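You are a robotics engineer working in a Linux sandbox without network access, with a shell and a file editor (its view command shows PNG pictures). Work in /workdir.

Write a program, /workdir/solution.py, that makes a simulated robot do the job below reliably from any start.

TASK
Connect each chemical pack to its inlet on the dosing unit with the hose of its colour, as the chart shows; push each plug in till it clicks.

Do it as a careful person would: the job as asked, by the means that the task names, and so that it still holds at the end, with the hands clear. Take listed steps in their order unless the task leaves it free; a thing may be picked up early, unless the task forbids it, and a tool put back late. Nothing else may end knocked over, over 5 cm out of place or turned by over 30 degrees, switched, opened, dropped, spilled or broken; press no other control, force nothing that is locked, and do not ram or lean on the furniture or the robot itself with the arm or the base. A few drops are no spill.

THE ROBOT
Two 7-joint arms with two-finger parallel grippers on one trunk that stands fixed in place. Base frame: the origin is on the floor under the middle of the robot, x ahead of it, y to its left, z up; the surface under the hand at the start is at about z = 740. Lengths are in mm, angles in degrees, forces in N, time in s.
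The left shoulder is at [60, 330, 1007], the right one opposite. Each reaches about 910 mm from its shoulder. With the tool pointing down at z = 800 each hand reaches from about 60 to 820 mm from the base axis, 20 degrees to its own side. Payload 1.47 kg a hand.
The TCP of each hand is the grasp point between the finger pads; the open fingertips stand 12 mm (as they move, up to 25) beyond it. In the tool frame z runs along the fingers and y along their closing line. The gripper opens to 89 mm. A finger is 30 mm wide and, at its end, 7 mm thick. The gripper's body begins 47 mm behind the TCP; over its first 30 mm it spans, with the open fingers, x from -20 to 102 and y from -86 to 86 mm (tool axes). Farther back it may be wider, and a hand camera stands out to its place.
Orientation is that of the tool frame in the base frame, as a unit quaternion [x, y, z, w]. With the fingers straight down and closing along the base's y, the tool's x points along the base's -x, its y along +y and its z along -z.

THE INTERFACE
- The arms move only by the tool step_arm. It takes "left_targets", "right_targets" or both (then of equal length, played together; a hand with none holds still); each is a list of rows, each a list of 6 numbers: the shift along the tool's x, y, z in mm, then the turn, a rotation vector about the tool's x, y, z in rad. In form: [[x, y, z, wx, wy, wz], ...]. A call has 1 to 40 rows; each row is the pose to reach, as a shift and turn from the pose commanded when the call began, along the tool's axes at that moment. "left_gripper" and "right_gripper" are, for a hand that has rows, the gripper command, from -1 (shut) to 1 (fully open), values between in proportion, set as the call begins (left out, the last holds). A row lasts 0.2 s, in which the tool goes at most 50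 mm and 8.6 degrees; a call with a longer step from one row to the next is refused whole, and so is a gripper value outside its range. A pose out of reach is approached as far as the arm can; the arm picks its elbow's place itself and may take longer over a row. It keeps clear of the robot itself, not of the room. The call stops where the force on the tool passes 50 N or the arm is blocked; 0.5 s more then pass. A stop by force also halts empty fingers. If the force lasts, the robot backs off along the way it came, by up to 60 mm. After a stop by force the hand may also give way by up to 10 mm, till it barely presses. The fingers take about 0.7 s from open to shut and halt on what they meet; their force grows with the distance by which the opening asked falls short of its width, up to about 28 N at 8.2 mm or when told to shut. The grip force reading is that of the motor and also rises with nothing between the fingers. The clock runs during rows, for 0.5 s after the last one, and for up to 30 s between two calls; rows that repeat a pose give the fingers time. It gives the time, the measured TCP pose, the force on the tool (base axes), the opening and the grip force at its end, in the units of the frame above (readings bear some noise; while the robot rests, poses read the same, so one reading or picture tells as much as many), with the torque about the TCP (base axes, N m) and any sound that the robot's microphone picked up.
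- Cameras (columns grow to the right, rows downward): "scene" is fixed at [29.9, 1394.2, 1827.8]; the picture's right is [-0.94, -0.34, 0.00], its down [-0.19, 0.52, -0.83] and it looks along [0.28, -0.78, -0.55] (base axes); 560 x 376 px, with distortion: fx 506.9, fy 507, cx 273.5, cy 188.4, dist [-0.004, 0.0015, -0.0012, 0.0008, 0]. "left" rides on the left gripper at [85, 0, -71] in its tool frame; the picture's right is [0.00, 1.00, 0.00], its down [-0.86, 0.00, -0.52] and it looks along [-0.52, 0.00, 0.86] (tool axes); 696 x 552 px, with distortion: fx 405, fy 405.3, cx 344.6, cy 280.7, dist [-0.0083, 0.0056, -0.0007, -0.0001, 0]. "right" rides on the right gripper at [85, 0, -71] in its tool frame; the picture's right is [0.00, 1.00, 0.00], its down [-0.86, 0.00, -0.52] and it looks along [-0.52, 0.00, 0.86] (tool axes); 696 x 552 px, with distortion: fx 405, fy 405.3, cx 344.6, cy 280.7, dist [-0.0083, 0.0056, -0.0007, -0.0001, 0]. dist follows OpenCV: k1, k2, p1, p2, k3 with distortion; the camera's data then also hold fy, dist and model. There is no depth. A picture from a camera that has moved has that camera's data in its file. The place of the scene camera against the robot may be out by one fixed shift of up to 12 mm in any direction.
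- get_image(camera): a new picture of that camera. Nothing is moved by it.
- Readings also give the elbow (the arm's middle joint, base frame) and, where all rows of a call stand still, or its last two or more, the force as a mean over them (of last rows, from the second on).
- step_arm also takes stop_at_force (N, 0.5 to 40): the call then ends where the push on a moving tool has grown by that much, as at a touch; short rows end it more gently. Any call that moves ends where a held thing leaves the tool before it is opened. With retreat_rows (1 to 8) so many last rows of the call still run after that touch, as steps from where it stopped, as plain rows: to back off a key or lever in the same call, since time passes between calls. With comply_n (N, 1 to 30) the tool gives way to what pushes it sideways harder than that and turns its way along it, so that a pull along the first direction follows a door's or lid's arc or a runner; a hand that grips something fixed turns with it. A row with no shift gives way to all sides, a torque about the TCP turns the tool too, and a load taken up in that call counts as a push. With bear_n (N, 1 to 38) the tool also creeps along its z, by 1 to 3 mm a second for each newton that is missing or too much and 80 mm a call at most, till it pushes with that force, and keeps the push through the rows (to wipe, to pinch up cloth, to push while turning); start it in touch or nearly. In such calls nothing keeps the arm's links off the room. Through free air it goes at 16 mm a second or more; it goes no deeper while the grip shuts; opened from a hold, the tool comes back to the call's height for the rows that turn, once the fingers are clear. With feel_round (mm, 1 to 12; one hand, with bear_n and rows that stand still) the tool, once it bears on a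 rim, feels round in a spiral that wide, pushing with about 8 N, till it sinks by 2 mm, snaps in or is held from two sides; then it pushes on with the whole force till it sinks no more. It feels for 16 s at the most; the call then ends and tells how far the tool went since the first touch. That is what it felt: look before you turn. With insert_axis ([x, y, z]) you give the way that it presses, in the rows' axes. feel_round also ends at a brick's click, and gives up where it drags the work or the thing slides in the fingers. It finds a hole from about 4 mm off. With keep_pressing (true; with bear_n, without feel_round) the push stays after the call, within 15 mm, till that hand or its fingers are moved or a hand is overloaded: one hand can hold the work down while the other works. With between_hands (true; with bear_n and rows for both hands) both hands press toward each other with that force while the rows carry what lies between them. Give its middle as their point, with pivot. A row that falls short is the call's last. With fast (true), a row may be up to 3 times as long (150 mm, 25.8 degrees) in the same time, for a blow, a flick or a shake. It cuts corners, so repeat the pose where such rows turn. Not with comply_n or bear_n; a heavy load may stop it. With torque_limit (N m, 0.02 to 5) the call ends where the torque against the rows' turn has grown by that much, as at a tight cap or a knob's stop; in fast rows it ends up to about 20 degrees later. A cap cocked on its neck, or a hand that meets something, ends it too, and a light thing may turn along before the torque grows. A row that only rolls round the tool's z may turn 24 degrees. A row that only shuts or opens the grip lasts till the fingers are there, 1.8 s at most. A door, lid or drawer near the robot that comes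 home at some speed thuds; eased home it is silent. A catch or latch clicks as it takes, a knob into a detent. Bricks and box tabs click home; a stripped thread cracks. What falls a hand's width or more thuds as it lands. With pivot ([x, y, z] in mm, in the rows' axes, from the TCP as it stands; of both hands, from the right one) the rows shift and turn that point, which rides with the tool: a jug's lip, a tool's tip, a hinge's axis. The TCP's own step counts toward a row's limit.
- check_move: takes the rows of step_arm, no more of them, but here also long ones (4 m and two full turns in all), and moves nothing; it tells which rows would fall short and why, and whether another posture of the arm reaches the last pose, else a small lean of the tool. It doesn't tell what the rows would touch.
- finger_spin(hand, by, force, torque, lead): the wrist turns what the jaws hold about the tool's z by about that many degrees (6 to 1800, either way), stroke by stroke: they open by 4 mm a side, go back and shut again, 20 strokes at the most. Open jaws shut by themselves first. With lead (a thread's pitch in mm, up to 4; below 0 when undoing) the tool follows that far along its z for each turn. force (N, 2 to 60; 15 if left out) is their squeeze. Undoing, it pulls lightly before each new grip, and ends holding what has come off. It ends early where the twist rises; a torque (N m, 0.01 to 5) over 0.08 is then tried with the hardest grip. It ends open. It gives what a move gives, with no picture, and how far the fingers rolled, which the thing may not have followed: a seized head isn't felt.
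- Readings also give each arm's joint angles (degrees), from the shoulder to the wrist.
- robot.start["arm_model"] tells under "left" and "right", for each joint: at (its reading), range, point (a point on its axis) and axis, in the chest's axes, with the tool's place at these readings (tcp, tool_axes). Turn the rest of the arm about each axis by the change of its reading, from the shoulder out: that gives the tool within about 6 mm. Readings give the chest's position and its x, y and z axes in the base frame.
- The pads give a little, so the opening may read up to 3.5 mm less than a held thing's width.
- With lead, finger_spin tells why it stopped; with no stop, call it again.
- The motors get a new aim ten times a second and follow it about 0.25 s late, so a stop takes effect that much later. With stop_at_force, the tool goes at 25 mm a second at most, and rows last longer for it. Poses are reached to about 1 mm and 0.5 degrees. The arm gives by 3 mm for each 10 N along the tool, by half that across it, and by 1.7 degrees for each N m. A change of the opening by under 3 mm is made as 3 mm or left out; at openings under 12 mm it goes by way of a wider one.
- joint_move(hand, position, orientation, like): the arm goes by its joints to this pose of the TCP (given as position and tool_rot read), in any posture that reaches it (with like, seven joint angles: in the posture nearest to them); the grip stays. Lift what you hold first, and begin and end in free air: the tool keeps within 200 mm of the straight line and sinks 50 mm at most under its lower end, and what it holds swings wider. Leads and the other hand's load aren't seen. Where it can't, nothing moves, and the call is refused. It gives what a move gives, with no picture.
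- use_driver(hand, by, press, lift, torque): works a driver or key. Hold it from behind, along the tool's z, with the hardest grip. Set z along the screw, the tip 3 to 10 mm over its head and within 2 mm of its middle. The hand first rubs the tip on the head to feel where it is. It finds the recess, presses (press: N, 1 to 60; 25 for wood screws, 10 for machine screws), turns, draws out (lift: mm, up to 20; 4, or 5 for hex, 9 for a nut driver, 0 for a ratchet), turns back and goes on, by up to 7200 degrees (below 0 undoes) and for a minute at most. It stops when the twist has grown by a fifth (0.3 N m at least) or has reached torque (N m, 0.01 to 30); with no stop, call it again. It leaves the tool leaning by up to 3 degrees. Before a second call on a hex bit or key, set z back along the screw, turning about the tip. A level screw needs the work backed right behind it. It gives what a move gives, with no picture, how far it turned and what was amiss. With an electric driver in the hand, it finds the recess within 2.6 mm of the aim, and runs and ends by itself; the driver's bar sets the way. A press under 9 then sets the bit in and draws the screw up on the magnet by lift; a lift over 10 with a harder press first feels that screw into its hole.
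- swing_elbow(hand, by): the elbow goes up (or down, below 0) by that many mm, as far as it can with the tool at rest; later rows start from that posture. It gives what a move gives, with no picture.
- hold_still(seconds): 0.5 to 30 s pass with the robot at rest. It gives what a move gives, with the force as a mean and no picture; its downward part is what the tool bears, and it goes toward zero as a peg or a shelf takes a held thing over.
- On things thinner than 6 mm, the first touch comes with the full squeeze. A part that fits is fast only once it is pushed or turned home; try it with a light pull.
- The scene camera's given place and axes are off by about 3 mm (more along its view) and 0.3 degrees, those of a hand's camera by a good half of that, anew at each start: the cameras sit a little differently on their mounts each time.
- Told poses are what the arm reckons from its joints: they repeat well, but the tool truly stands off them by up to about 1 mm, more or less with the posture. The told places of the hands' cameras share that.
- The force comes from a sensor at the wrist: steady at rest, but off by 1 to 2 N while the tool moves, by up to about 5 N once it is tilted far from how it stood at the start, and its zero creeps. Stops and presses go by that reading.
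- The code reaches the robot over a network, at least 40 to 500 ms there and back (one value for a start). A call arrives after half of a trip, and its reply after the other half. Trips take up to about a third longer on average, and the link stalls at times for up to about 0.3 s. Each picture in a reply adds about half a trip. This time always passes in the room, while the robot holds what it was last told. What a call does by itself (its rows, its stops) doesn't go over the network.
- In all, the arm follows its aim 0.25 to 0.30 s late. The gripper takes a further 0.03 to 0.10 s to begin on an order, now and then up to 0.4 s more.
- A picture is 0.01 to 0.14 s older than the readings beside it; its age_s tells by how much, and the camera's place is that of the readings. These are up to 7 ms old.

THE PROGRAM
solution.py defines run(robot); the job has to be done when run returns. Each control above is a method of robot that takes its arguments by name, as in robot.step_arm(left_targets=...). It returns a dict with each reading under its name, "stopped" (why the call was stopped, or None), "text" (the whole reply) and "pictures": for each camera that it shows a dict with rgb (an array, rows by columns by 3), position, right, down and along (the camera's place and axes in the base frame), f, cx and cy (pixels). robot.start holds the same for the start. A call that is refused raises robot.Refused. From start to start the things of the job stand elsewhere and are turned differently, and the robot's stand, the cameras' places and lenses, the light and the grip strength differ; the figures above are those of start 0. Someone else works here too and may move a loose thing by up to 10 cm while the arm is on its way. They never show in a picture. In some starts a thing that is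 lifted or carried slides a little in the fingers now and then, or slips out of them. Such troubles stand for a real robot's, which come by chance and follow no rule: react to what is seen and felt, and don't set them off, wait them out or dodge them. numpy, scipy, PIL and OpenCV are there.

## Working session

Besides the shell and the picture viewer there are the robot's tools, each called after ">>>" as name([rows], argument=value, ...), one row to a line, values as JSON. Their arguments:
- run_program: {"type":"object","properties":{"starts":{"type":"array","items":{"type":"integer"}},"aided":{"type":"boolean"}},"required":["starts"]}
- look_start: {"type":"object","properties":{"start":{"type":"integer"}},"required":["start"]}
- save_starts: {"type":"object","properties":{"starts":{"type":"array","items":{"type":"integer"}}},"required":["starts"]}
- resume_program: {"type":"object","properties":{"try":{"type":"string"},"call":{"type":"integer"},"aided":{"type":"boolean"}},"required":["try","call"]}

Start 0 reads:
t: 0.0
left_position: [364.0, 146.8, 1135.1]
left_tool_rot: [0.0, 1.0, 0.001, 0.002]
left_wrist_force: [0.0, 0.0, 0.0]
left_ft_torque: [0.0, 0.0, 0.0]
left_opening: 88.8
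left_grasp_force: 0.1
left_joint angles: [47.8, -22.9, -12.4, 111.1, -5.0, 91.2, -143.8]
left_elbow: [23.2, 387.0, 1297.0]
right_position: [362.2, -148.3, 1197.9]
right_tool_rot: [0.0, 1.0, -0.001, 0.0]
right_wrist_force: [0.0, 0.0, 0.0]
right_ft_torque: [0.0, 0.0, 0.0]
right_opening: 88.8
right_grasp_force: 0.2
right_joint angles: [65.1, -21.2, -24.4, 97.1, -8.8, 102.3, -139.7]
right_elbow: [54.2, -395.1, 1297.2]
chest position: [-0.0, 0.1, 1006.9]
chest axes: [[1.0, 0.0004, 0.0], [-0.0004, 1.0, 0.0], [0.0, 0.0, 1.0]]
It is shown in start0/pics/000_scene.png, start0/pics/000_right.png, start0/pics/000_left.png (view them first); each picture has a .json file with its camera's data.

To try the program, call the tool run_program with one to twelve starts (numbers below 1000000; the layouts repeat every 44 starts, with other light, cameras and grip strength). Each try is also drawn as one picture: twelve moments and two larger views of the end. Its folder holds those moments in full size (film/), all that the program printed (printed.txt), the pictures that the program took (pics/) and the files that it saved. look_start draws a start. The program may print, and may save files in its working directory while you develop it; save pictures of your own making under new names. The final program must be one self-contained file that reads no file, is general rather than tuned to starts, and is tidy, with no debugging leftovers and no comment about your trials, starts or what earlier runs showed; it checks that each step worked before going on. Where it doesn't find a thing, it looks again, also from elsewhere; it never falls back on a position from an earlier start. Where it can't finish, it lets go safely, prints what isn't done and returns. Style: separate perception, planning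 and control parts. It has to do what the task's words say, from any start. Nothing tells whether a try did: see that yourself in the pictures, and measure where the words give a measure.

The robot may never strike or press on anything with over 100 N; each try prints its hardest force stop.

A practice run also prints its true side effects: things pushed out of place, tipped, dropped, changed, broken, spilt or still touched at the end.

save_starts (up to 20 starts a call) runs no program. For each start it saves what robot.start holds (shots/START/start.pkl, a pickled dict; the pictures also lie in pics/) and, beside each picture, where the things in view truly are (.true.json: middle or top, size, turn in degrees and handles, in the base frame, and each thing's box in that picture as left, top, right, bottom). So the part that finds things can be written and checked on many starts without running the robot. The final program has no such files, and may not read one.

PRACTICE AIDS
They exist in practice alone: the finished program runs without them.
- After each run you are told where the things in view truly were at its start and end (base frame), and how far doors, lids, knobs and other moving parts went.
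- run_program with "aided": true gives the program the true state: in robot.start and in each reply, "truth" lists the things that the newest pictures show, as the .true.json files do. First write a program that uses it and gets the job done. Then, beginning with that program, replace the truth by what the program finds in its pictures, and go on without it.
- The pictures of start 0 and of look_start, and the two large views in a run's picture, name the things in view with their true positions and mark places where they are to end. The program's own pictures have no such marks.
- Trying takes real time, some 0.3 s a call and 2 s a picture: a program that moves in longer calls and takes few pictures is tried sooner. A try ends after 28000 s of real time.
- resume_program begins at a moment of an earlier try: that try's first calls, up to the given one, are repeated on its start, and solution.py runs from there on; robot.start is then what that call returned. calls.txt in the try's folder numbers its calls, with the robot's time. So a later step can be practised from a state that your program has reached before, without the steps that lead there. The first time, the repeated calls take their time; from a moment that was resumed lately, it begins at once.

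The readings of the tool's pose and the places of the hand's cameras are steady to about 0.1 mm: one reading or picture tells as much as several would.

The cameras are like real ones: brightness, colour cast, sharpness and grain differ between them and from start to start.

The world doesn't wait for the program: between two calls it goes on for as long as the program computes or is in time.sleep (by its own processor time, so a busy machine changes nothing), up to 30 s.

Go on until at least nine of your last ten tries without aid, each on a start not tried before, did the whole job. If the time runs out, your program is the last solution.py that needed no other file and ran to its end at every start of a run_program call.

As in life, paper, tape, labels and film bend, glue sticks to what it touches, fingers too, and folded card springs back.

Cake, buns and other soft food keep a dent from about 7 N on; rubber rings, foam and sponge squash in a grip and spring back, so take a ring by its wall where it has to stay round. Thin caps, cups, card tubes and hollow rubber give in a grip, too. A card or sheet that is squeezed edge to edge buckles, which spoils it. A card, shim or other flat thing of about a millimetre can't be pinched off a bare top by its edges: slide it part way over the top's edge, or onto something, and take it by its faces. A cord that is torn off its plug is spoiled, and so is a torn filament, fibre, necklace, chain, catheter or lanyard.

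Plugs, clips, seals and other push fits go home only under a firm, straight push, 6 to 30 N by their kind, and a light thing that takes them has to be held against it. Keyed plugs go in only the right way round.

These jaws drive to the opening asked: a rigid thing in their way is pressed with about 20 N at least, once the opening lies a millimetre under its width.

```bash
cd /workdir; ls -laR . | head -50; cat start0/pics/*.json; nproc; python3 -c "import cv2, scipy, numpy; print(cv2.__version__, scipy.__version__, numpy.__version__)"
```

```text
.:
total 16
drwxr-xr-x  4 agent agent 4096 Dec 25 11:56 .
drwxr-xr-x 22 root  root  4096 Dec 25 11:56 ..
drwxr-xr-x  2 agent agent 4096 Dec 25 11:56 pics
drwxr-xr-x  3 agent agent 4096 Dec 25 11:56 start0

./pics:
total 8
drwxr-xr-x 2 agent agent 4096 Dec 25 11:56 .
drwxr-xr-x 4 agent agent 4096 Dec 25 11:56 ..

./start0:
total 12
drwxr-xr-x 3 agent agent 4096 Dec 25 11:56 .
drwxr-xr-x 4 agent agent 4096 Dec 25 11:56 ..
drwxr-xr-x 2 agent agent 4096 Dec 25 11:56 pics

./start0/pics:
total 1372
drwxr-xr-x 2 agent agent   4096 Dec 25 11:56 .
drwxr-xr-x 3 agent agent   4096 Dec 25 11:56 ..
-rw-r--r-- 1 agent agent    272 Jan  1  1970 000_left.json
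-rw-r--r-- 1 agent agent 434115 Jan  1  1970 000_left.png
-rw-r--r-- 1 agent agent    275 Jan  1  1970 000_right.json
-rw-r--r-- 1 agent agent 575874 Jan  1  1970 000_right.png
-rw-r--r-- 1 agent agent    275 Jan  1  1970 000_scene.json
-rw-r--r-- 1 agent agent 369390 Jan  1  1970 000_scene.png
{"position": [278.6, 145.9, 1205.3], "right": [0.0009, 1.0, 0.0022], "down": [0.8535, -0.002, 0.5211], "along": [0.5211, 0.0014, -0.8535], "f": 405.0, "cx": 344.6, "cy": 280.7, "fy": 405.3, "dist": [-0.0083, 0.0056, -0.0007, -0.0001, 0], "model": "radial", "age_s": 0.039}{"position": [277.8, -148.1, 1268.8], "right": [-0.0002, 1.0, -0.001], "down": [0.8552, 0.0007, 0.5184], "along": [0.5184, -0.0006, -0.8552], "f": 405.0, "cx": 344.6, "cy": 280.7, "fy": 405.3, "dist": [-0.0083, 0.0056, -0.0007, -0.0001, 0], "model": "radial", "age_s": 0.047}{"position": [29.9, 1394.2, 1827.8], "right": [-0.9416, -0.3369, 0.0], "down": [-0.1867, 0.5218, -0.8324], "along": [0.2804, -0.7838, -0.5542], "f": 506.9, "cx": 273.5, "cy": 188.4, "fy": 507.0, "dist": [-0.004, 0.0015, -0.0012, 0.0008, 0], "model": "radial", "age_s": 0.025}2
4.12.0 1.16.1 2.3.5
```

View /workdir/start0/pics/000_scene.png

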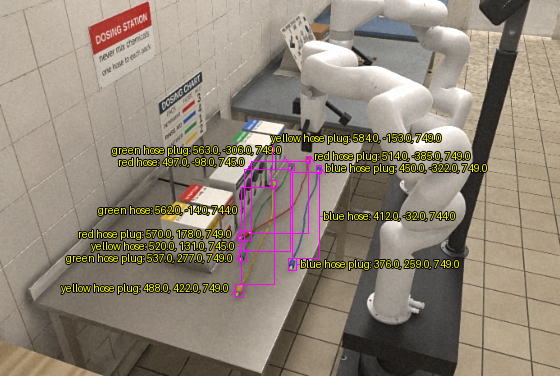

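View /workdir/start0/pics/000_right.png

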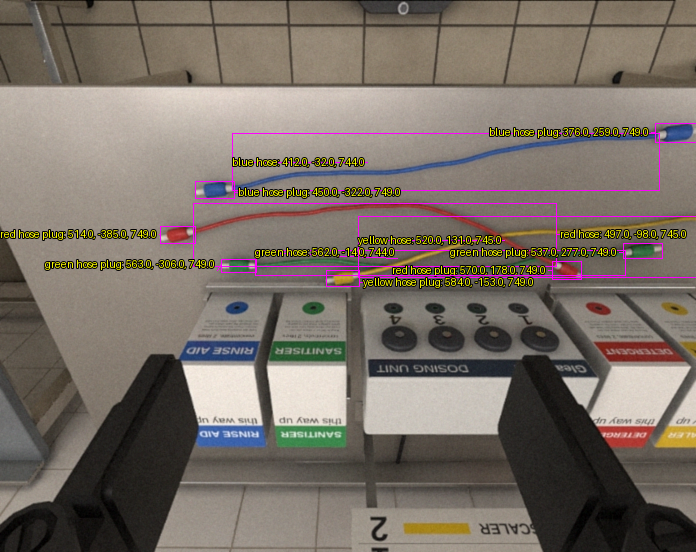

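View /workdir/start0/pics/000_left.png

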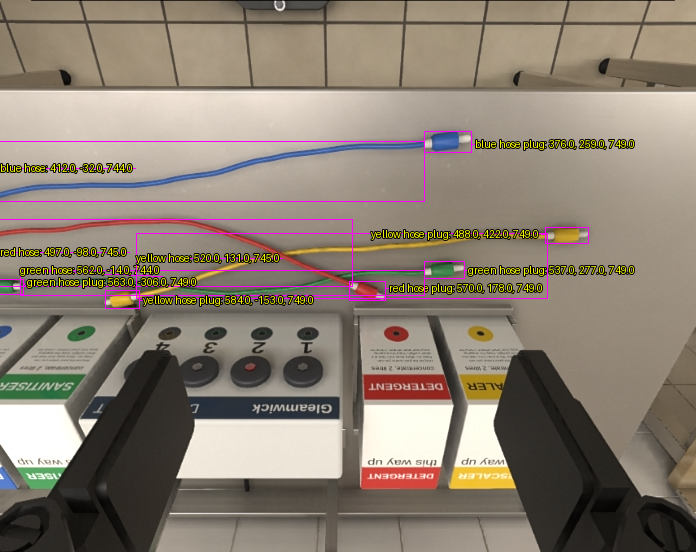

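>>> save_starts(starts=[0,1,2,3,4,5,6,7,8,9,10,11,12,13,14,15,16,17,18,19])

```text
shots/0: start.pkl, pics/000_scene.true.json, pics/000_right.true.json, pics/000_left.true.json
shots/1: start.pkl, pics/000_scene.true.json, pics/000_right.true.json, pics/000_left.true.json
shots/2: start.pkl, pics/000_scene.true.json, pics/000_right.true.json, pics/000_left.true.json
shots/3: start.pkl, pics/000_scene.true.json, pics/000_right.true.json, pics/000_left.true.json
shots/4: start.pkl, pics/000_scene.true.json, pics/000_right.true.json, pics/000_left.true.json
shots/5: start.pkl, pics/000_scene.true.json, pics/000_right.true.json, pics/000_left.true.json
shots/6: start.pkl, pics/000_scene.true.json, pics/000_right.true.json, pics/000_left.true.json
shots/7: start.pkl, pics/000_scene.true.json, pics/000_right.true.json, pics/000_left.true.json
shots/8: start.pkl, pics/000_scene.true.json, pics/000_right.true.json, pics/000_left.true.json
shots/9: start.pkl, pics/000_scene.true.json, pics/000_right.true.json, pics/000_left.true.json
shots/10: start.pkl, pics/000_scene.true.json, pics/000_right.true.json, pics/000_left.true.json
shots/11: start.pkl, pics/000_scene.true.json, pics/000_right.true.json, pics/000_left.true.json
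shots/12: start.pkl, pics/000_scene.true.json, pics/000_right.true.json, pics/000_left.true.json
shots/13: start.pkl, pics/000_scene.true.json, pics/000_right.true.json, pics/000_left.true.json
shots/14: start.pkl, pics/000_scene.true.json, pics/000_right.true.json, pics/000_left.true.json
shots/15: start.pkl, pics/000_scene.true.json, pics/000_right.true.json, pics/000_left.true.json
shots/16: start.pkl, pics/000_scene.true.json, pics/000_right.true.json, pics/000_left.true.json
shots/17: start.pkl, pics/000_scene.true.json, pics/000_right.true.json, pics/000_left.true.json
shots/18: start.pkl, pics/000_scene.true.json, pics/000_right.true.json, pics/000_left.true.json
shots/19: start.pkl, pics/000_scene.true.json, pics/000_right.true.json, pics/000_left.true.json
```

```bash
cd /workdir; ls -R shots/0; cat shots/0/pics/000_left.true.json; echo; python3 -c "
import pickle
d=pickle.load(open('shots/0/start.pkl','rb'))
for k,v in d.items():
    if k=='pictures':
        for c,p in v.items(): print(c,{a:(b if a!='rgb' else b.shape) for a,b in p.items()})
    else: print(k,v)
"
```

```text
shots/0:
pics
start.pkl

shots/0/pics:
000_left.json
000_left.png
000_left.true.json
000_right.json
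000_right.png
000_right.true.json
000_scene.json
000_scene.png
000_scene.true.json
{"time_s": 0.0, "things": [{"name": "red hose", "centre": [497.0, -98.0, 745.0], "corners": [[509.0, -362.0, 749.0], [509.0, -362.0, 749.0], [560.0, 158.0, 750.0], [560.0, 158.0, 750.0]], "top_z": 751.0, "box": [-10, 219, 352, 286]}, {"name": "red hose plug", "centre": [570.0, 178.0, 749.0], "size": [18.0, 18.0, 50.0], "yaw": -115.0, "tilt": 87, "foot_top_z": [739.0, 759.0], "box": [349, 281, 385, 300]}, {"name": "red hose plug", "centre": [514.0, -385.0, 749.0], "size": [18.0, 18.0, 50.0], "yaw": -175.0, "tilt": 90, "foot_top_z": [740.0, 758.0]}, {"name": "blue hose", "centre": [412.0, -32.0, 744.0], "corners": [[379.0, 236.0, 749.0], [447.0, -300.0, 749.0], [447.0, -300.0, 749.0], [379.0, 236.0, 749.0]], "top_z": 749.0, "box": [-10, 141, 424, 201]}, {"name": "blue hose plug", "centre": [376.0, 259.0, 749.0], "size": [18.0, 18.0, 50.0], "yaw": 178.0, "tilt": 90, "foot_top_z": [740.0, 758.0], "box": [424, 131, 471, 152]}, {"name": "blue hose plug", "centre": [450.0, -322.0, 749.0], "size": [18.0, 18.0, 50.0], "yaw": 23.0, "tilt": 90, "foot_top_z": [740.0, 758.0]}, {"name": "green hose", "centre": [562.0, -14.0, 744.0], "corners": [[540.0, 254.0, 749.0], [563.0, -283.0, 749.0], [563.0, -283.0, 749.0], [540.0, 254.0, 749.0]], "top_z": 749.0, "box": [20, 270, 424, 295]}, {"name": "green hose plug", "centre": [537.0, 277.0, 749.0], "size": [18.0, 18.0, 50.0], "yaw": 174.0, "tilt": 90, "foot_top_z": [740.0, 758.0], "box": [424, 261, 464, 278]}, {"name": "green hose plug", "centre": [563.0, -306.0, 749.0], "size": [18.0, 18.0, 50.0], "yaw": 40.0, "tilt": 90, "foot_top_z": [740.0, 758.0], "box": [-10, 279, 23, 294]}, {"name": "yellow hose", "centre": [520.0, 131.0, 745.0], "corners": [[489.0, 399.0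, 749.0], [578.0, -131.0, 751.0], [578.0, -131.0, 751.0], [489.0, 399.0, 749.0]], "top_z": 751.0, "box": [136, 233, 547, 298]}, {"name": "yellow hose plug", "centre": [488.0, 422.0, 749.0], "size": [18.0, 18.0, 50.0], "yaw": 122.0, "tilt": 90, "foot_top_z": [740.0, 758.0], "box": [545, 227, 588, 243]}, {"name": "yellow hose plug", "centre": [584.0, -153.0, 749.0], "size": [18.0, 18.0, 50.0], "yaw": -75.0, "tilt": 87, "foot_top_z": [739.0, 759.0], "box": [105, 290, 139, 308]}]}
stopped None
text t: 0.0
left_position: [364.0, 146.8, 1135.1]
left_tool_rot: [0.0, 1.0, 0.001, 0.002]
left_wrist_force: [0.0, 0.0, 0.0]
left_ft_torque: [0.0, 0.0, 0.0]
left_opening: 88.8
left_grasp_force: 0.1
left_joint angles: [47.8, -22.9, -12.4, 111.1, -5.0, 91.2, -143.8]
left_elbow: [23.2, 387.0, 1297.0]
right_position: [362.2, -148.3, 1197.9]
right_tool_rot: [0.0, 1.0, -0.001, 0.0]
right_wrist_force: [0.0, 0.0, 0.0]
right_ft_torque: [0.0, 0.0, 0.0]
right_opening: 88.8
right_grasp_force: 0.2
right_joint angles: [65.1, -21.2, -24.4, 97.1, -8.8, 102.3, -139.7]
right_elbow: [54.2, -395.1, 1297.2]
chest position: [-0.0, 0.1, 1006.9]
chest axes: [[1.0, 0.0004, 0.0], [-0.0004, 1.0, 0.0], [0.0, 0.0, 1.0]]
t 0.0
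left_position [364.0, 146.8, 1135.1]
left_tool_rot [0.0, 1.0, 0.001, 0.002]
left_wrist_force [0.0, 0.0, 0.0]
left_ft_torque [0.0, 0.0, 0.0]
left_opening 88.8
left_grasp_force 0.1
left_joint angles [47.8, -22.9, -12.4, 111.1, -5.0, 91.2, -143.8]
left_elbow [23.2, 387.0, 1297.0]
right_position [362.2, -148.3, 1197.9]
right_tool_rot [0.0, 1.0, -0.001, 0.0]
right_wrist_force [0.0, 0.0, 0.0]
right_ft_torque [0.0, 0.0, 0.0]
right_opening 88.8
right_grasp_force 0.2
right_joint angles [65.1, -21.2, -24.4, 97.1, -8.8, 102.3, -139.7]
right_elbow [54.2, -395.1, 1297.2]
chest position [-0.0, 0.1, 1006.9]
chest axes [[1.0, 0.0004, 0.0], [-0.0004, 1.0, 0.0], [0.0, 0.0, 1.0]]
scene {'position': array([  29.9, 1394.2, 1827.8]), 'right': array([-0.9416, -0.3369,  0.    ]), 'down': array([-0.1867,  0.5218, -0.8324]), 'along': array([ 0.2804, -0.7838, -0.5542]), 'f': 506.9, 'cx': 273.5, 'cy': 188.4, 'fy': 507.0, 'dist': array([-0.004 ,  0.0015, -0.0012,  0.0008,  0.    ]), 'model': 'radial', 'age_s': 0.025, 'rgb': (376, 560, 3)}
right {'position': array([ 277.8, -148.1, 1268.8]), 'right': array([-2.e-04,  1.e+00, -1.e-03]), 'down': array([8.552e-01, 7.000e-04, 5.184e-01]), 'along': array([ 5.184e-01, -6.000e-04, -8.552e-01]), 'f': 405.0, 'cx': 344.6, 'cy': 280.7, 'fy': 405.3, 'dist': array([-0.0083,  0.0056, -0.0007, -0.0001,  0.    ]), 'model': 'radial', 'age_s': 0.047, 'rgb': (552, 696, 3)}
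left {'position': array([ 278.6,  145.9, 1205.3]), 'right': array([9.0e-04, 1.0e+00, 2.2e-03]), 'down': array([ 0.8535, -0.002 ,  0.5211]), 'along': array([ 0.5211,  0.0014, -0.8535]), 'f': 405.0, 'cx': 344.6, 'cy': 280.7, 'fy': 405.3, 'dist': array([-0.0083,  0.0056, -0.0007, -0.0001,  0.    ]), 'model': 'radial', 'age_s': 0.039, 'rgb': (552, 696, 3)}
arm_model {'left': {'at': [47.84, -22.91, -12.44, 111.14, -4.98, 91.2, -143.8], 'range': [[-175.0, 175.0], [-116.0, 118.0], [-175.0, 175.0], [-3.0, 181.0], [-175.0, 175.0], [-95.0, 178.0], [-175.0, 175.0]], 'point': [[60.0, 330.0, 0.0], [60.0, 330.0, 0.0], [-16.6, 414.6, 269.9], [23.5, 387.1, 289.8], [302.1, 190.9, 374.7], [302.1, 190.9, 374.7], [363.7, 146.1, 277.8]], 'axis': [[0.0, 0.0, -1.0], [0.7413, 0.6712, 0.0], [0.2613, -0.2886, -0.9211], [0.5907, 0.8025, -0.0839], [-0.8063, 0.5912, -0.0224], [0.5912, 0.8065, 0.0029], [-0.0029, -0.0015, 1.0]], 'slides': [False, False, False, False, False, False, False], 'tcp': [364.1, 146.4, 128.0], 'tool_axes': [[-1.0, 0.0007, -0.0029], [0.0007, 1.0, 0.0015], [0.0029, 0.0015, -1.0]]}, 'right': {'at': [65.12, -21.18, -24.36, 97.09, -8.84, 102.3, -139.68], 'range': [[-175.0, 175.0], [-116.0, 118.0], [-175.0, 175.0], [-3.0, 181.0], [-175.0, 175.0], [-95.0, 178.0], [-175.0, 175.0]], 'point': [[60.0, -330.0, 0.0], [60.0, -330.0, 0.0], [15.5, -426.0, 273.2], [53.9, -394.7, 290.5], [304.3, -197.4, 437.8], [304.3, -197.4, 437.8], [362.2, -148.4, 340.7]], 'axis': [[0.0, 0.0, 1.0], [-0.9072, 0.4208, 0.0], [-0.152, -0.3277, 0.9325], [-0.6645, 0.7323, 0.149], [0.7448, 0.6329, 0.2116], [-0.6473, 0.7622, -0.0012], [-0.0003, -0.0019, -1.0]], 'slides': [False, False, False, False, False, False, False], 'tcp': [362.1, -148.7, 190.9], 'tool_axes': [[-1.0, -0.0003, 0.0003], [-0.0003, 1.0, -0.0019], [-0.0003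, -0.0019, -1.0]]}}
```

>>> save_starts(starts=[20,21,22,23,24,25,26,27,28,29])

```text
shots/20: start.pkl, pics/000_scene.true.json, pics/000_right.true.json, pics/000_left.true.json
shots/21: start.pkl, pics/000_scene.true.json, pics/000_right.true.json, pics/000_left.true.json
shots/22: start.pkl, pics/000_scene.true.json, pics/000_right.true.json, pics/000_left.true.json
shots/23: start.pkl, pics/000_scene.true.json, pics/000_right.true.json, pics/000_left.true.json
shots/24: start.pkl, pics/000_scene.true.json, pics/000_right.true.json, pics/000_left.true.json
shots/25: start.pkl, pics/000_scene.true.json, pics/000_right.true.json, pics/000_left.true.json
shots/26: start.pkl, pics/000_scene.true.json, pics/000_right.true.json, pics/000_left.true.json
shots/27: start.pkl, pics/000_scene.true.json, pics/000_right.true.json, pics/000_left.true.json
shots/28: start.pkl, pics/000_scene.true.json, pics/000_right.true.json, pics/000_left.true.json
shots/29: start.pkl, pics/000_scene.true.json, pics/000_right.true.json, pics/000_left.true.json
```

```bash
cd /workdir; mkdir -p dev; cat > dev/montage.py <<'E'
import sys, cv2, numpy as np
def montage(files, cols, scale=1.0, out='/tmp/m.png', labels=None):
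    ims=[]
    for i,f in enumerate(files):
        im=cv2.imread(f) if isinstance(f,str) else f.copy()
        if scale!=1: im=cv2.resize(im,None,fx=scale,fy=scale,interpolation=cv2.INTER_AREA if scale<1 else cv2.INTER_CUBIC)
        l=labels[i] if labels else (f[-28:] if isinstance(f,str) else str(i))
        cv2.putText(im,str(l),(4,14),cv2.FONT_HERSHEY_SIMPLEX,0.45,(255,0,255),1)
        ims.append(im)
    h=max(i.shape[0] for i in ims); w=max(i.shape[1] for i in ims)
    rows=(len(ims)+cols-1)//cols
    M=np.zeros((rows*h,cols*w,3),np.uint8)
    for k,im in enumerate(ims):
        M[k//cols*h:k//cols*h+im.shape[0],k%cols*w:k%cols*w+im.shape[1]]=im
    cv2.imwrite(out,M)
if __name__=='__main__':
    montage(sys.argv[4:],int(sys.argv[2]),float(sys.argv[3]),sys.argv[1])
E
python3 dev/montage.py /tmp/m1.png 3 1 shots/{0,1,2,3,4,5,6,7,8}/pics/000_scene.png
python3 dev/montage.py /tmp/m2.png 3 0.9 shots/{1,2,3,4,5,6}/pics/000_right.png
```

```text
(no output)
```

View /tmp/m1.png

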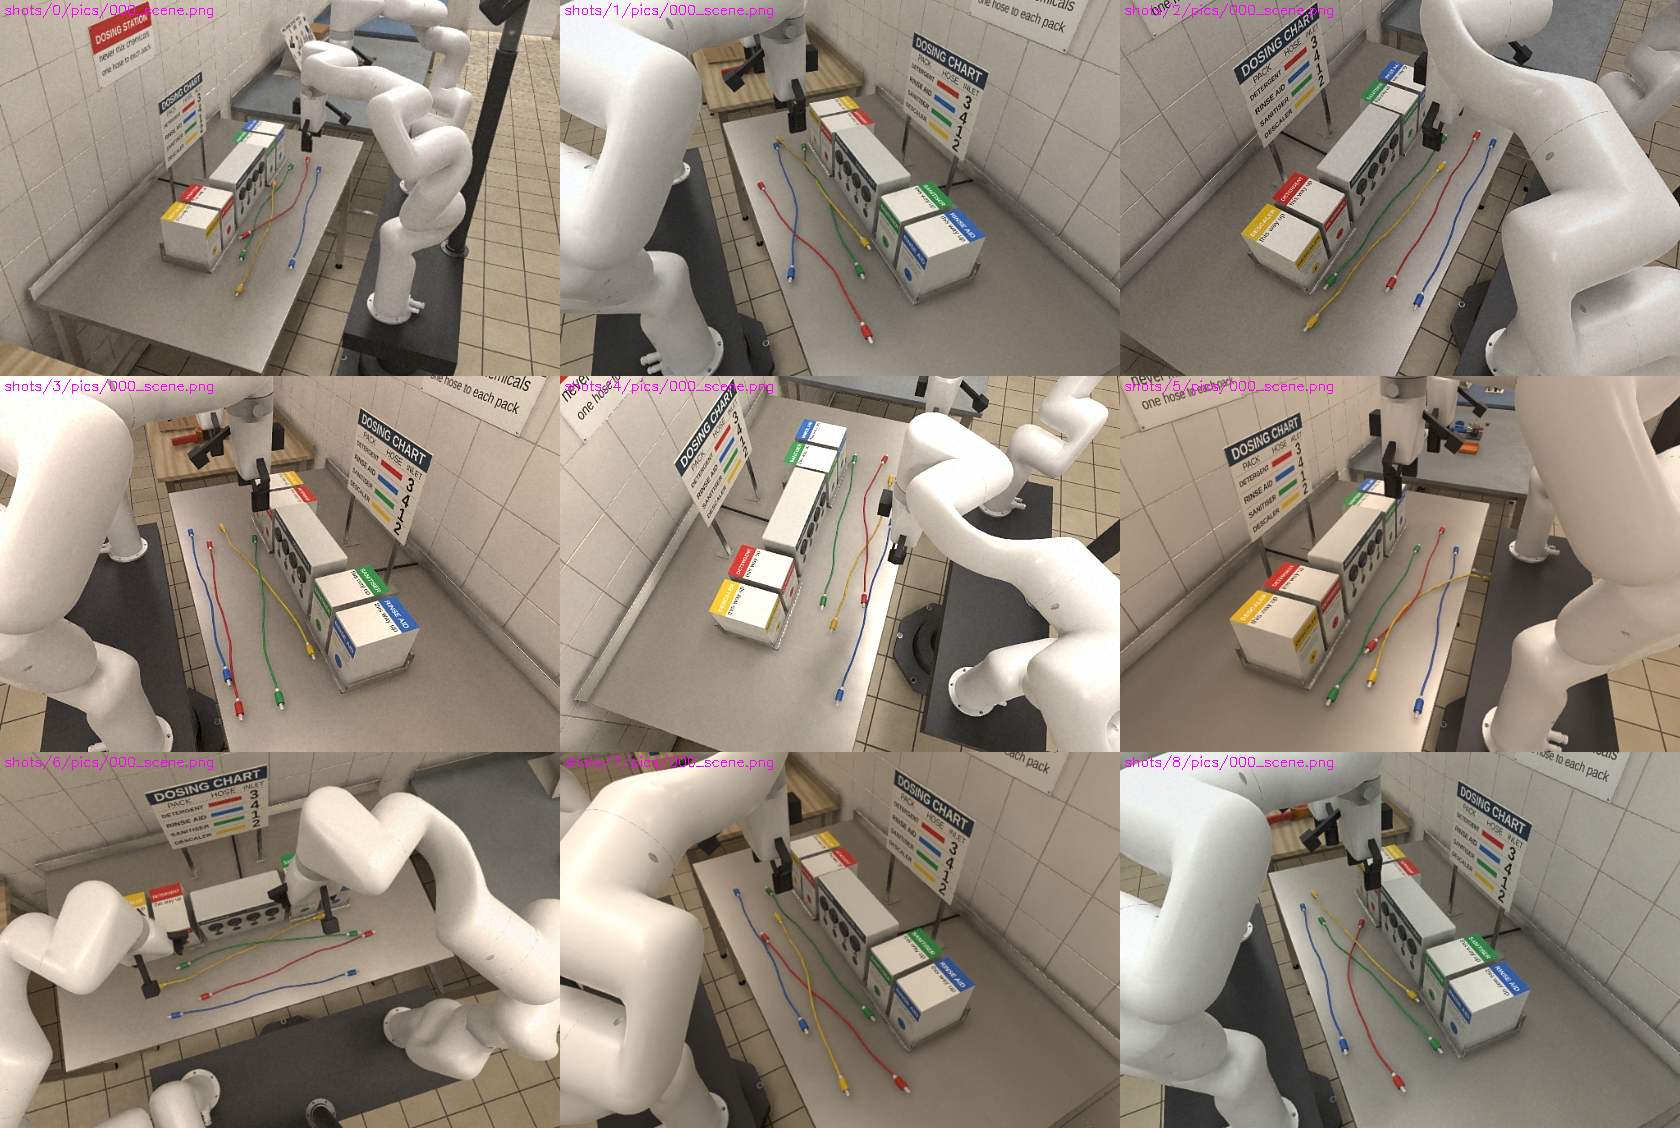

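View /tmp/m2.png

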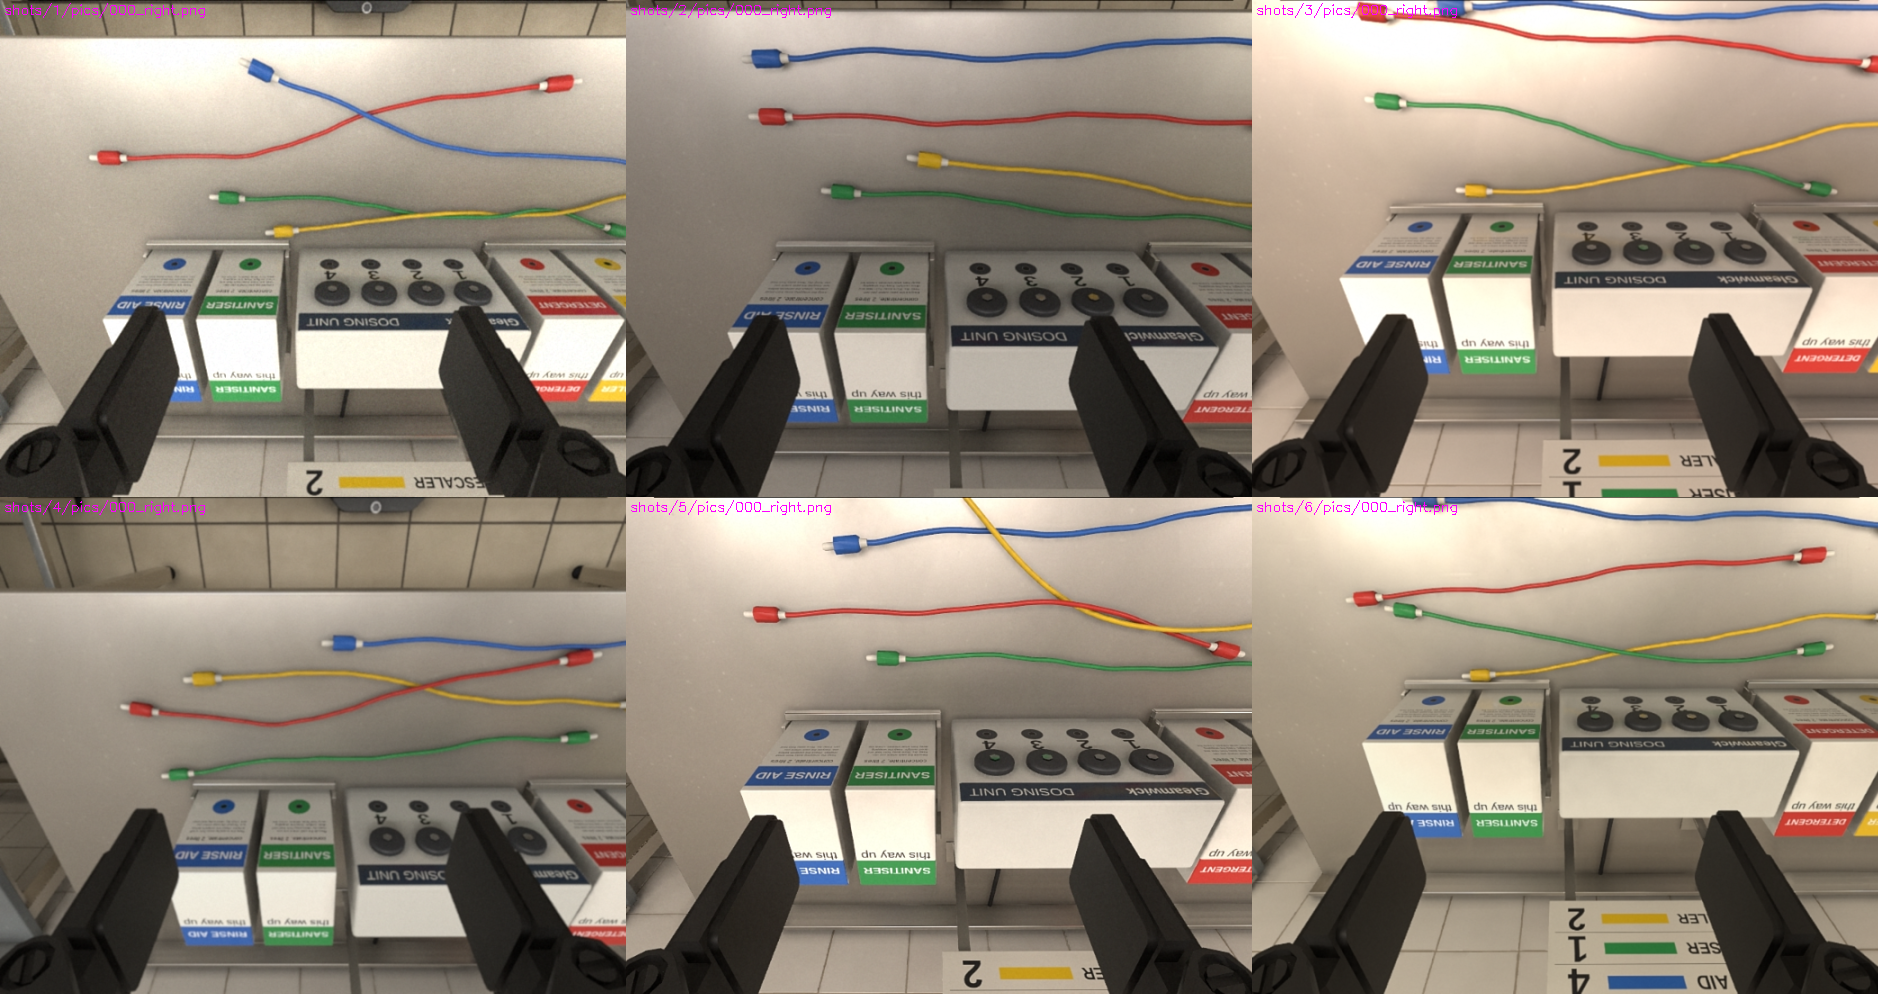

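```bash
cd /workdir; python3 dev/montage.py /tmp/m1.png 4 0.9 shots/{9..20}/pics/000_scene.png
python3 dev/montage.py /tmp/m2.png 3 1 shots/{21..29}/pics/000_scene.png
python3 - <<'E'
import json,pickle,numpy as np
for s in range(30):
    th={}
    for c in ('scene','left','right'):
        for t in json.load(open(f'shots/{s}/pics/000_{c}.true.json'))['things']:
            th[(t['name'],tuple(t['centre']))]=t
    d=pickle.load(open(f'shots/{s}/start.pkl','rb'))
    print(s,d['left_position'],d['right_position'],d['chest position'],d['pictures']['left']['f'],d['pictures']['right']['f'],d['pictures']['left']['rgb'].shape, sorted(set(k[0] for k in th if 'hose' not in k[0])))
    print('    ',[(k[0][0],*map(int,k[1])) for k in sorted(th) if 'plug' in k[0]])
E
```

```text
0 [364.0, 146.8, 1135.1] [362.2, -148.3, 1197.9] [-0.0, 0.1, 1006.9] 405.0 405.0 (552, 696, 3) []
     [('b', 376, 259, 749), ('b', 450, -322, 749), ('g', 537, 277, 749), ('g', 563, -306, 749), ('r', 514, -385, 749), ('r', 570, 178, 749), ('y', 488, 422, 749), ('y', 584, -153, 749)]
1 [363.5, 147.3, 1149.6] [358.4, -158.4, 1158.7] [-0.1, -0.1, 1006.9] 405.0 405.0 (552, 696, 3) ['descaler pack', 'detergent pack', 'sanitiser pack']
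     [('b', 311, -219, 749), ('b', 432, 349, 749), ('g', 474, -276, 749), ('g', 526, 304, 749), ('r', 325, 146, 749), ('r', 417, -429, 749), ('y', 456, 379, 749), ('y', 528, -200, 749)]
2 [350.9, 172.8, 1199.2] [381.4, -87.9, 1115.4] [-0.0, 0.0, 1007.0] 405.0 405.0 (552, 696, 3) ['rinse aid pack', 'sanitiser pack']
     [('b', 305, 317, 749), ('b', 321, -269, 749), ('g', 471, -208, 749), ('g', 523, 375, 749), ('r', 379, -277, 749), ('r', 385, 309, 749), ('y', 429, -98, 749), ('y', 506, 483, 749)]
3 [354.9, 166.2, 1136.5] [374.1, -115.9, 1153.2] [0.0, 0.1, 1007.2] 405.0 405.0 (552, 696, 3) ['descaler pack', 'detergent pack', 'rinse aid pack', 'sanitiser pack']
     [('b', 262, -236, 749), ('b', 271, 350, 749), ('g', 359, -329, 749), ('g', 474, 244, 749), ('r', 267, -323, 749), ('r', 320, 260, 749), ('y', 383, 341, 749), ('y', 475, -236, 749)]
4 [350.4, 173.8, 1136.4] [348.7, -178.0, 1129.2] [-0.1, -0.0, 1007.1] 405.0 405.0 (552, 696, 3) []
     [('b', 385, -139, 749), ('b', 395, 447, 749), ('g', 518, 204, 749), ('g', 582, -379, 749), ('r', 403, 162, 749), ('r', 473, -410, 749), ('y', 430, -318, 749), ('y', 468, 265, 749)]
5 [366.5, 137.5, 1158.5] [363.0, -145.8, 1142.4] [0.2, 0.2, 1006.9] 405.0 405.0 (552, 696, 3) ['descaler pack', 'detergent pack', 'rinse aid pack', 'sanitiser pack']
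     [('b', 256, 338, 749), ('b', 292, -247, 749), ('g', 420, -211, 749), ('g', 440, 375, 749), ('r', 366, -354, 749), ('r', 412, 224, 749), ('y', 175, -192, 696), ('y', 375, 307, 749)]
6 [378.4, 266.0, 1136.0] [384.6, -72.4, 1201.7] [-0.0, -0.1, 1006.9] 405.0 405.0 (552, 696, 3) ['descaler pack', 'detergent pack', 'sanitiser pack']
     [('b', 270, -235, 749), ('b', 298, 351, 749), ('g', 395, -286, 749), ('g', 449, 293, 749), ('r', 329, 249, 749), ('r', 380, -335, 749), ('y', 403, 384, 749), ('y', 488, -195, 749)]
7 [371.8, 121.7, 1197.3] [345.0, -184.7, 1212.3] [0.1, 0.1, 1006.8] 405.0 405.0 (552, 696, 3) []
     [('b', 356, -227, 749), ('b', 372, 359, 749), ('g', 473, 311, 749), ('g', 521, -273, 749), ('r', 380, 109, 749), ('r', 489, -466, 749), ('y', 372, -409, 749), ('y', 449, 170, 749)]
8 [368.4, 133.2, 1120.1] [374.3, -114.5, 1147.2] [-0.0, 0.1, 1006.8] 405.0 405.0 (552, 696, 3) ['descaler pack', 'detergent pack', 'rinse aid pack', 'sanitiser pack']
     [('b', 261, -220, 749), ('b', 301, 365, 749), ('g', 341, 264, 749), ('g', 463, -308, 749), ('r', 343, -356, 749), ('r', 459, 197, 749), ('y', 358, 422, 749), ('y', 480, -151, 749)]
9 [324.4, 219.2, 1209.7] [375.5, -110.7, 1169.1] [0.1, -0.1, 1006.9] 405.0 405.0 (552, 696, 3) ['sanitiser pack']
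     [('b', 328, -98, 749), ('b', 369, 486, 749), ('g', 509, 428, 749), ('g', 517, -158, 749), ('r', 445, -336, 749), ('r', 494, 248, 749), ('y', 339, -229, 749), ('y', 421, 351, 749)]
10 [380.0, 93.4, 1135.4] [342.3, -190.4, 1128.1] [-0.1, -0.1, 1007.0] 405.0 405.0 (552, 696, 3) ['descaler pack', 'detergent pack', 'sanitiser pack']
     [('b', 319, -221, 749), ('b', 402, 360, 749), ('g', 490, 274, 749), ('g', 526, -309, 749), ('r', 404, -372, 749), ('r', 532, 200, 749), ('y', 402, -243, 749), ('y', 455, 341, 749)]
11 [354.1, 166.5, 1202.9] [351.1, -174.1, 1120.0] [-0.1, 0.1, 1006.8] 405.0 405.0 (552, 696, 3) ['detergent pack', 'rinse aid pack', 'sanitiser pack']
     [('b', 299, -188, 749), ('b', 341, 396, 749), ('g', 413, -247, 749), ('g', 449, 337, 749), ('r', 327, -372, 749), ('r', 369, 212, 749), ('y', 353, 304, 749), ('y', 358, -282, 749)]
12 [370.2, 126.7, 1174.9] [360.6, -153.1, 1154.4] [-0.0, -0.1, 1006.9] 405.0 405.0 (552, 696, 3) ['detergent pack', 'rinse aid pack', 'sanitiser pack']
     [('b', 274, 366, 749), ('b', 304, -219, 749), ('g', 240, 197, 750), ('g', 429, -345, 749), ('r', 330, 357, 749), ('r', 446, -216, 749), ('y', 430, 458, 749), ('y', 452, -128, 749)]
13 [383.1, 81.1, 1145.9] [342.9, -190.0, 1158.9] [0.0, -0.0, 1007.0] 405.0 405.0 (552, 696, 3) ['descaler pack', 'detergent pack', 'rinse aid pack', 'sanitiser pack']
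     [('b', 261, 189, 749), ('b', 325, -393, 749), ('g', 401, 235, 749), ('g', 452, -343, 749), ('r', 392, -444, 749), ('r', 483, 134, 749), ('y', 396, -198, 749), ('y', 477, 380, 749)]
14 [348.5, 178.1, 1165.2] [356.9, -161.8, 1150.6] [0.0, 0.1, 1007.0] 405.0 405.0 (552, 696, 3) ['descaler pack', 'detergent pack', 'rinse aid pack', 'sanitiser pack']
     [('b', 283, 211, 749), ('b', 288, -375, 749), ('g', 424, 383, 749), ('g', 466, -201, 749), ('r', 338, -302, 749), ('r', 373, 281, 749), ('y', 335, 355, 749), ('y', 363, -230, 749)]
15 [343.6, 187.5, 1207.8] [357.7, -158.7, 1119.0] [-0.1, -0.0, 1007.1] 405.0 405.0 (552, 696, 3) ['sanitiser pack']
     [('b', 387, -241, 749), ('b', 390, 345, 749), ('g', 442, 223, 749), ('g', 557, -352, 749), ('r', 480, -430, 749), ('r', 550, 152, 749), ('y', 447, -289, 749), ('y', 499, 293, 749)]
16 [363.9, 144.8, 1151.2] [360.6, -153.4, 1186.0] [-0.1, -0.0, 1007.1] 405.0 405.0 (552, 696, 3) ['descaler pack', 'detergent pack', 'sanitiser pack']
     [('b', 256, 248, 749), ('b', 279, -338, 749), ('g', 393, 400, 749), ('g', 423, -185, 749), ('r', 300, 189, 749), ('r', 402, -389, 749), ('y', 440, -357, 749), ('y', 445, 229, 749)]
17 [350.1, 174.9, 1195.5] [375.0, -111.4, 1154.8] [-0.2, -0.1, 1007.1] 405.0 405.0 (552, 696, 3) ['detergent pack', 'rinse aid pack', 'sanitiser pack']
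     [('b', 241, -124, 749), ('b', 367, 445, 749), ('g', 433, 284, 749), ('g', 478, -301, 749), ('r', 272, 249, 749), ('r', 364, -326, 749), ('y', 280, -267, 749), ('y', 382, 308, 749)]
18 [382.7, 82.4, 1180.1] [354.4, -167.0, 1214.2] [0.1, 0.1, 1006.9] 405.0 405.0 (552, 696, 3) ['detergent pack']
     [('b', 301, -203, 749), ('b', 436, 366, 749), ('g', 433, 264, 749), ('g', 484, -311, 749), ('r', 354, 113, 749), ('r', 423, -469, 749), ('y', 418, -176, 749), ('y', 541, 394, 749)]
19 [354.4, 166.6, 1182.9] [355.0, -165.1, 1160.3] [-0.0, 0.2, 1007.0] 405.0 405.0 (552, 696, 3) ['detergent pack', 'rinse aid pack', 'sanitiser pack']
     [('b', 269, 313, 749), ('b', 287, -273, 749), ('g', 400, -340, 749), ('g', 402, 246, 749), ('r', 309, 238, 749), ('r', 363, -345, 749), ('y', 449, -181, 749), ('y', 459, 405, 749)]
20 [369.8, 130.3, 1135.2] [351.6, -172.3, 1189.2] [0.2, 0.0, 1007.0] 405.0 405.0 (552, 696, 3) ['descaler pack', 'detergent pack', 'sanitiser pack']
     [('b', 284, 385, 749), ('b', 298, -201, 749), ('g', 333, 254, 749), ('g', 428, -323, 749), ('r', 425, 384, 749), ('r', 463, -198, 749), ('y', 386, -229, 749), ('y', 480, 343, 749)]
21 [381.3, 89.0, 1115.1] [329.3, -210.8, 1125.2] [-0.1, 0.0, 1006.9] 405.0 405.0 (552, 696, 3) ['descaler pack', 'detergent pack', 'rinse aid pack', 'sanitiser pack']
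     [('b', 262, -357, 749), ('b', 273, 229, 749), ('g', 488, 67, 749), ('g', 496, -518, 749), ('r', 352, 219, 749), ('r', 460, -353, 749), ('y', 442, 334, 749), ('y', 472, -246, 750)]
22 [363.7, 144.5, 1125.2] [372.3, -121.4, 1191.1] [-0.0, -0.0, 1007.1] 405.0 405.0 (552, 696, 3) ['descaler pack', 'detergent pack']
     [('b', 345, -178, 749), ('b', 423, 403, 749), ('g', 489, -240, 749), ('g', 504, 346, 749), ('r', 380, 165, 749), ('r', 443, -418, 749), ('y', 447, -296, 749), ('y', 463, 290, 749)]
23 [362.9, 147.6, 1190.5] [357.1, -160.4, 1211.7] [0.0, 0.1, 1007.0] 405.0 405.0 (552, 696, 3) ['detergent pack']
     [('b', 271, 260, 749), ('b', 353, -320, 749), ('g', 407, 398, 749), ('g', 480, -179, 749), ('r', 412, -425, 749), ('r', 480, 150, 749), ('y', 385, 274, 749), ('y', 397, -312, 749)]
24 [374.5, 115.5, 1111.1] [360.4, -153.1, 1188.7] [-0.1, 0.1, 1007.0] 405.0 405.0 (552, 696, 3) ['descaler pack', 'detergent pack']
     [('b', 331, -290, 749), ('b', 385, 293, 749), ('g', 354, -242, 749), ('g', 482, 319, 749), ('r', 397, 206, 749), ('r', 405, -380, 749), ('y', 429, 300, 749), ('y', 451, -285, 749)]
25 [370.5, 127.0, 1158.1] [370.8, -125.3, 1173.2] [-0.1, -0.1, 1006.7] 405.0 405.0 (552, 696, 3) ['descaler pack', 'detergent pack', 'rinse aid pack', 'sanitiser pack']
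     [('b', 280, 353, 749), ('b', 289, -233, 749), ('g', 418, 323, 749), ('g', 483, -259, 749), ('r', 294, 232, 749), ('r', 326, -353, 749), ('y', 386, -169, 749), ('y', 408, 416, 749)]
26 [356.1, 162.1, 1156.0] [373.4, -117.1, 1179.2] [0.1, -0.1, 1007.1] 405.0 405.0 (552, 696, 3) []
     [('b', 485, 449, 749), ('b', 568, -124, 749), ('g', 558, -341, 749), ('g', 587, 243, 749), ('r', 402, 203, 749), ('r', 434, -382, 749), ('y', 440, -247, 749), ('y', 564, 321, 749)]
27 [362.9, 147.8, 1179.1] [367.7, -134.9, 1158.4] [0.0, -0.0, 1007.0] 405.0 405.0 (552, 696, 3) ['detergent pack', 'rinse aid pack', 'sanitiser pack']
     [('b', 282, 224, 749), ('b', 301, -361, 749), ('g', 419, -305, 749), ('g', 439, 281, 749), ('r', 346, 183, 749), ('r', 419, -398, 749), ('y', 461, -181, 749), ('y', 483, 405, 749)]
28 [368.3, 131.9, 1203.0] [376.3, -108.4, 1216.0] [0.0, -0.0, 1006.9] 405.0 405.0 (552, 696, 3) ['detergent pack']
     [('b', 276, 402, 749), ('b', 301, -183, 749), ('g', 343, -340, 749), ('g', 461, 216, 749), ('r', 470, -440, 749), ('r', 473, 144, 756), ('y', 250, -92, 749), ('y', 457, 433, 749)]
29 [381.3, 87.2, 1163.8] [342.1, -190.1, 1205.1] [-0.1, -0.1, 1006.9] 405.0 405.0 (552, 696, 3) ['descaler pack', 'detergent pack']
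     [('b', 252, 326, 749), ('b', 254, -260, 749), ('g', 430, 225, 749), ('g', 471, -358, 750), ('r', 384, -441, 749), ('r', 485, 134, 749), ('y', 338, -412, 749), ('y', 367, 173, 749)]
```

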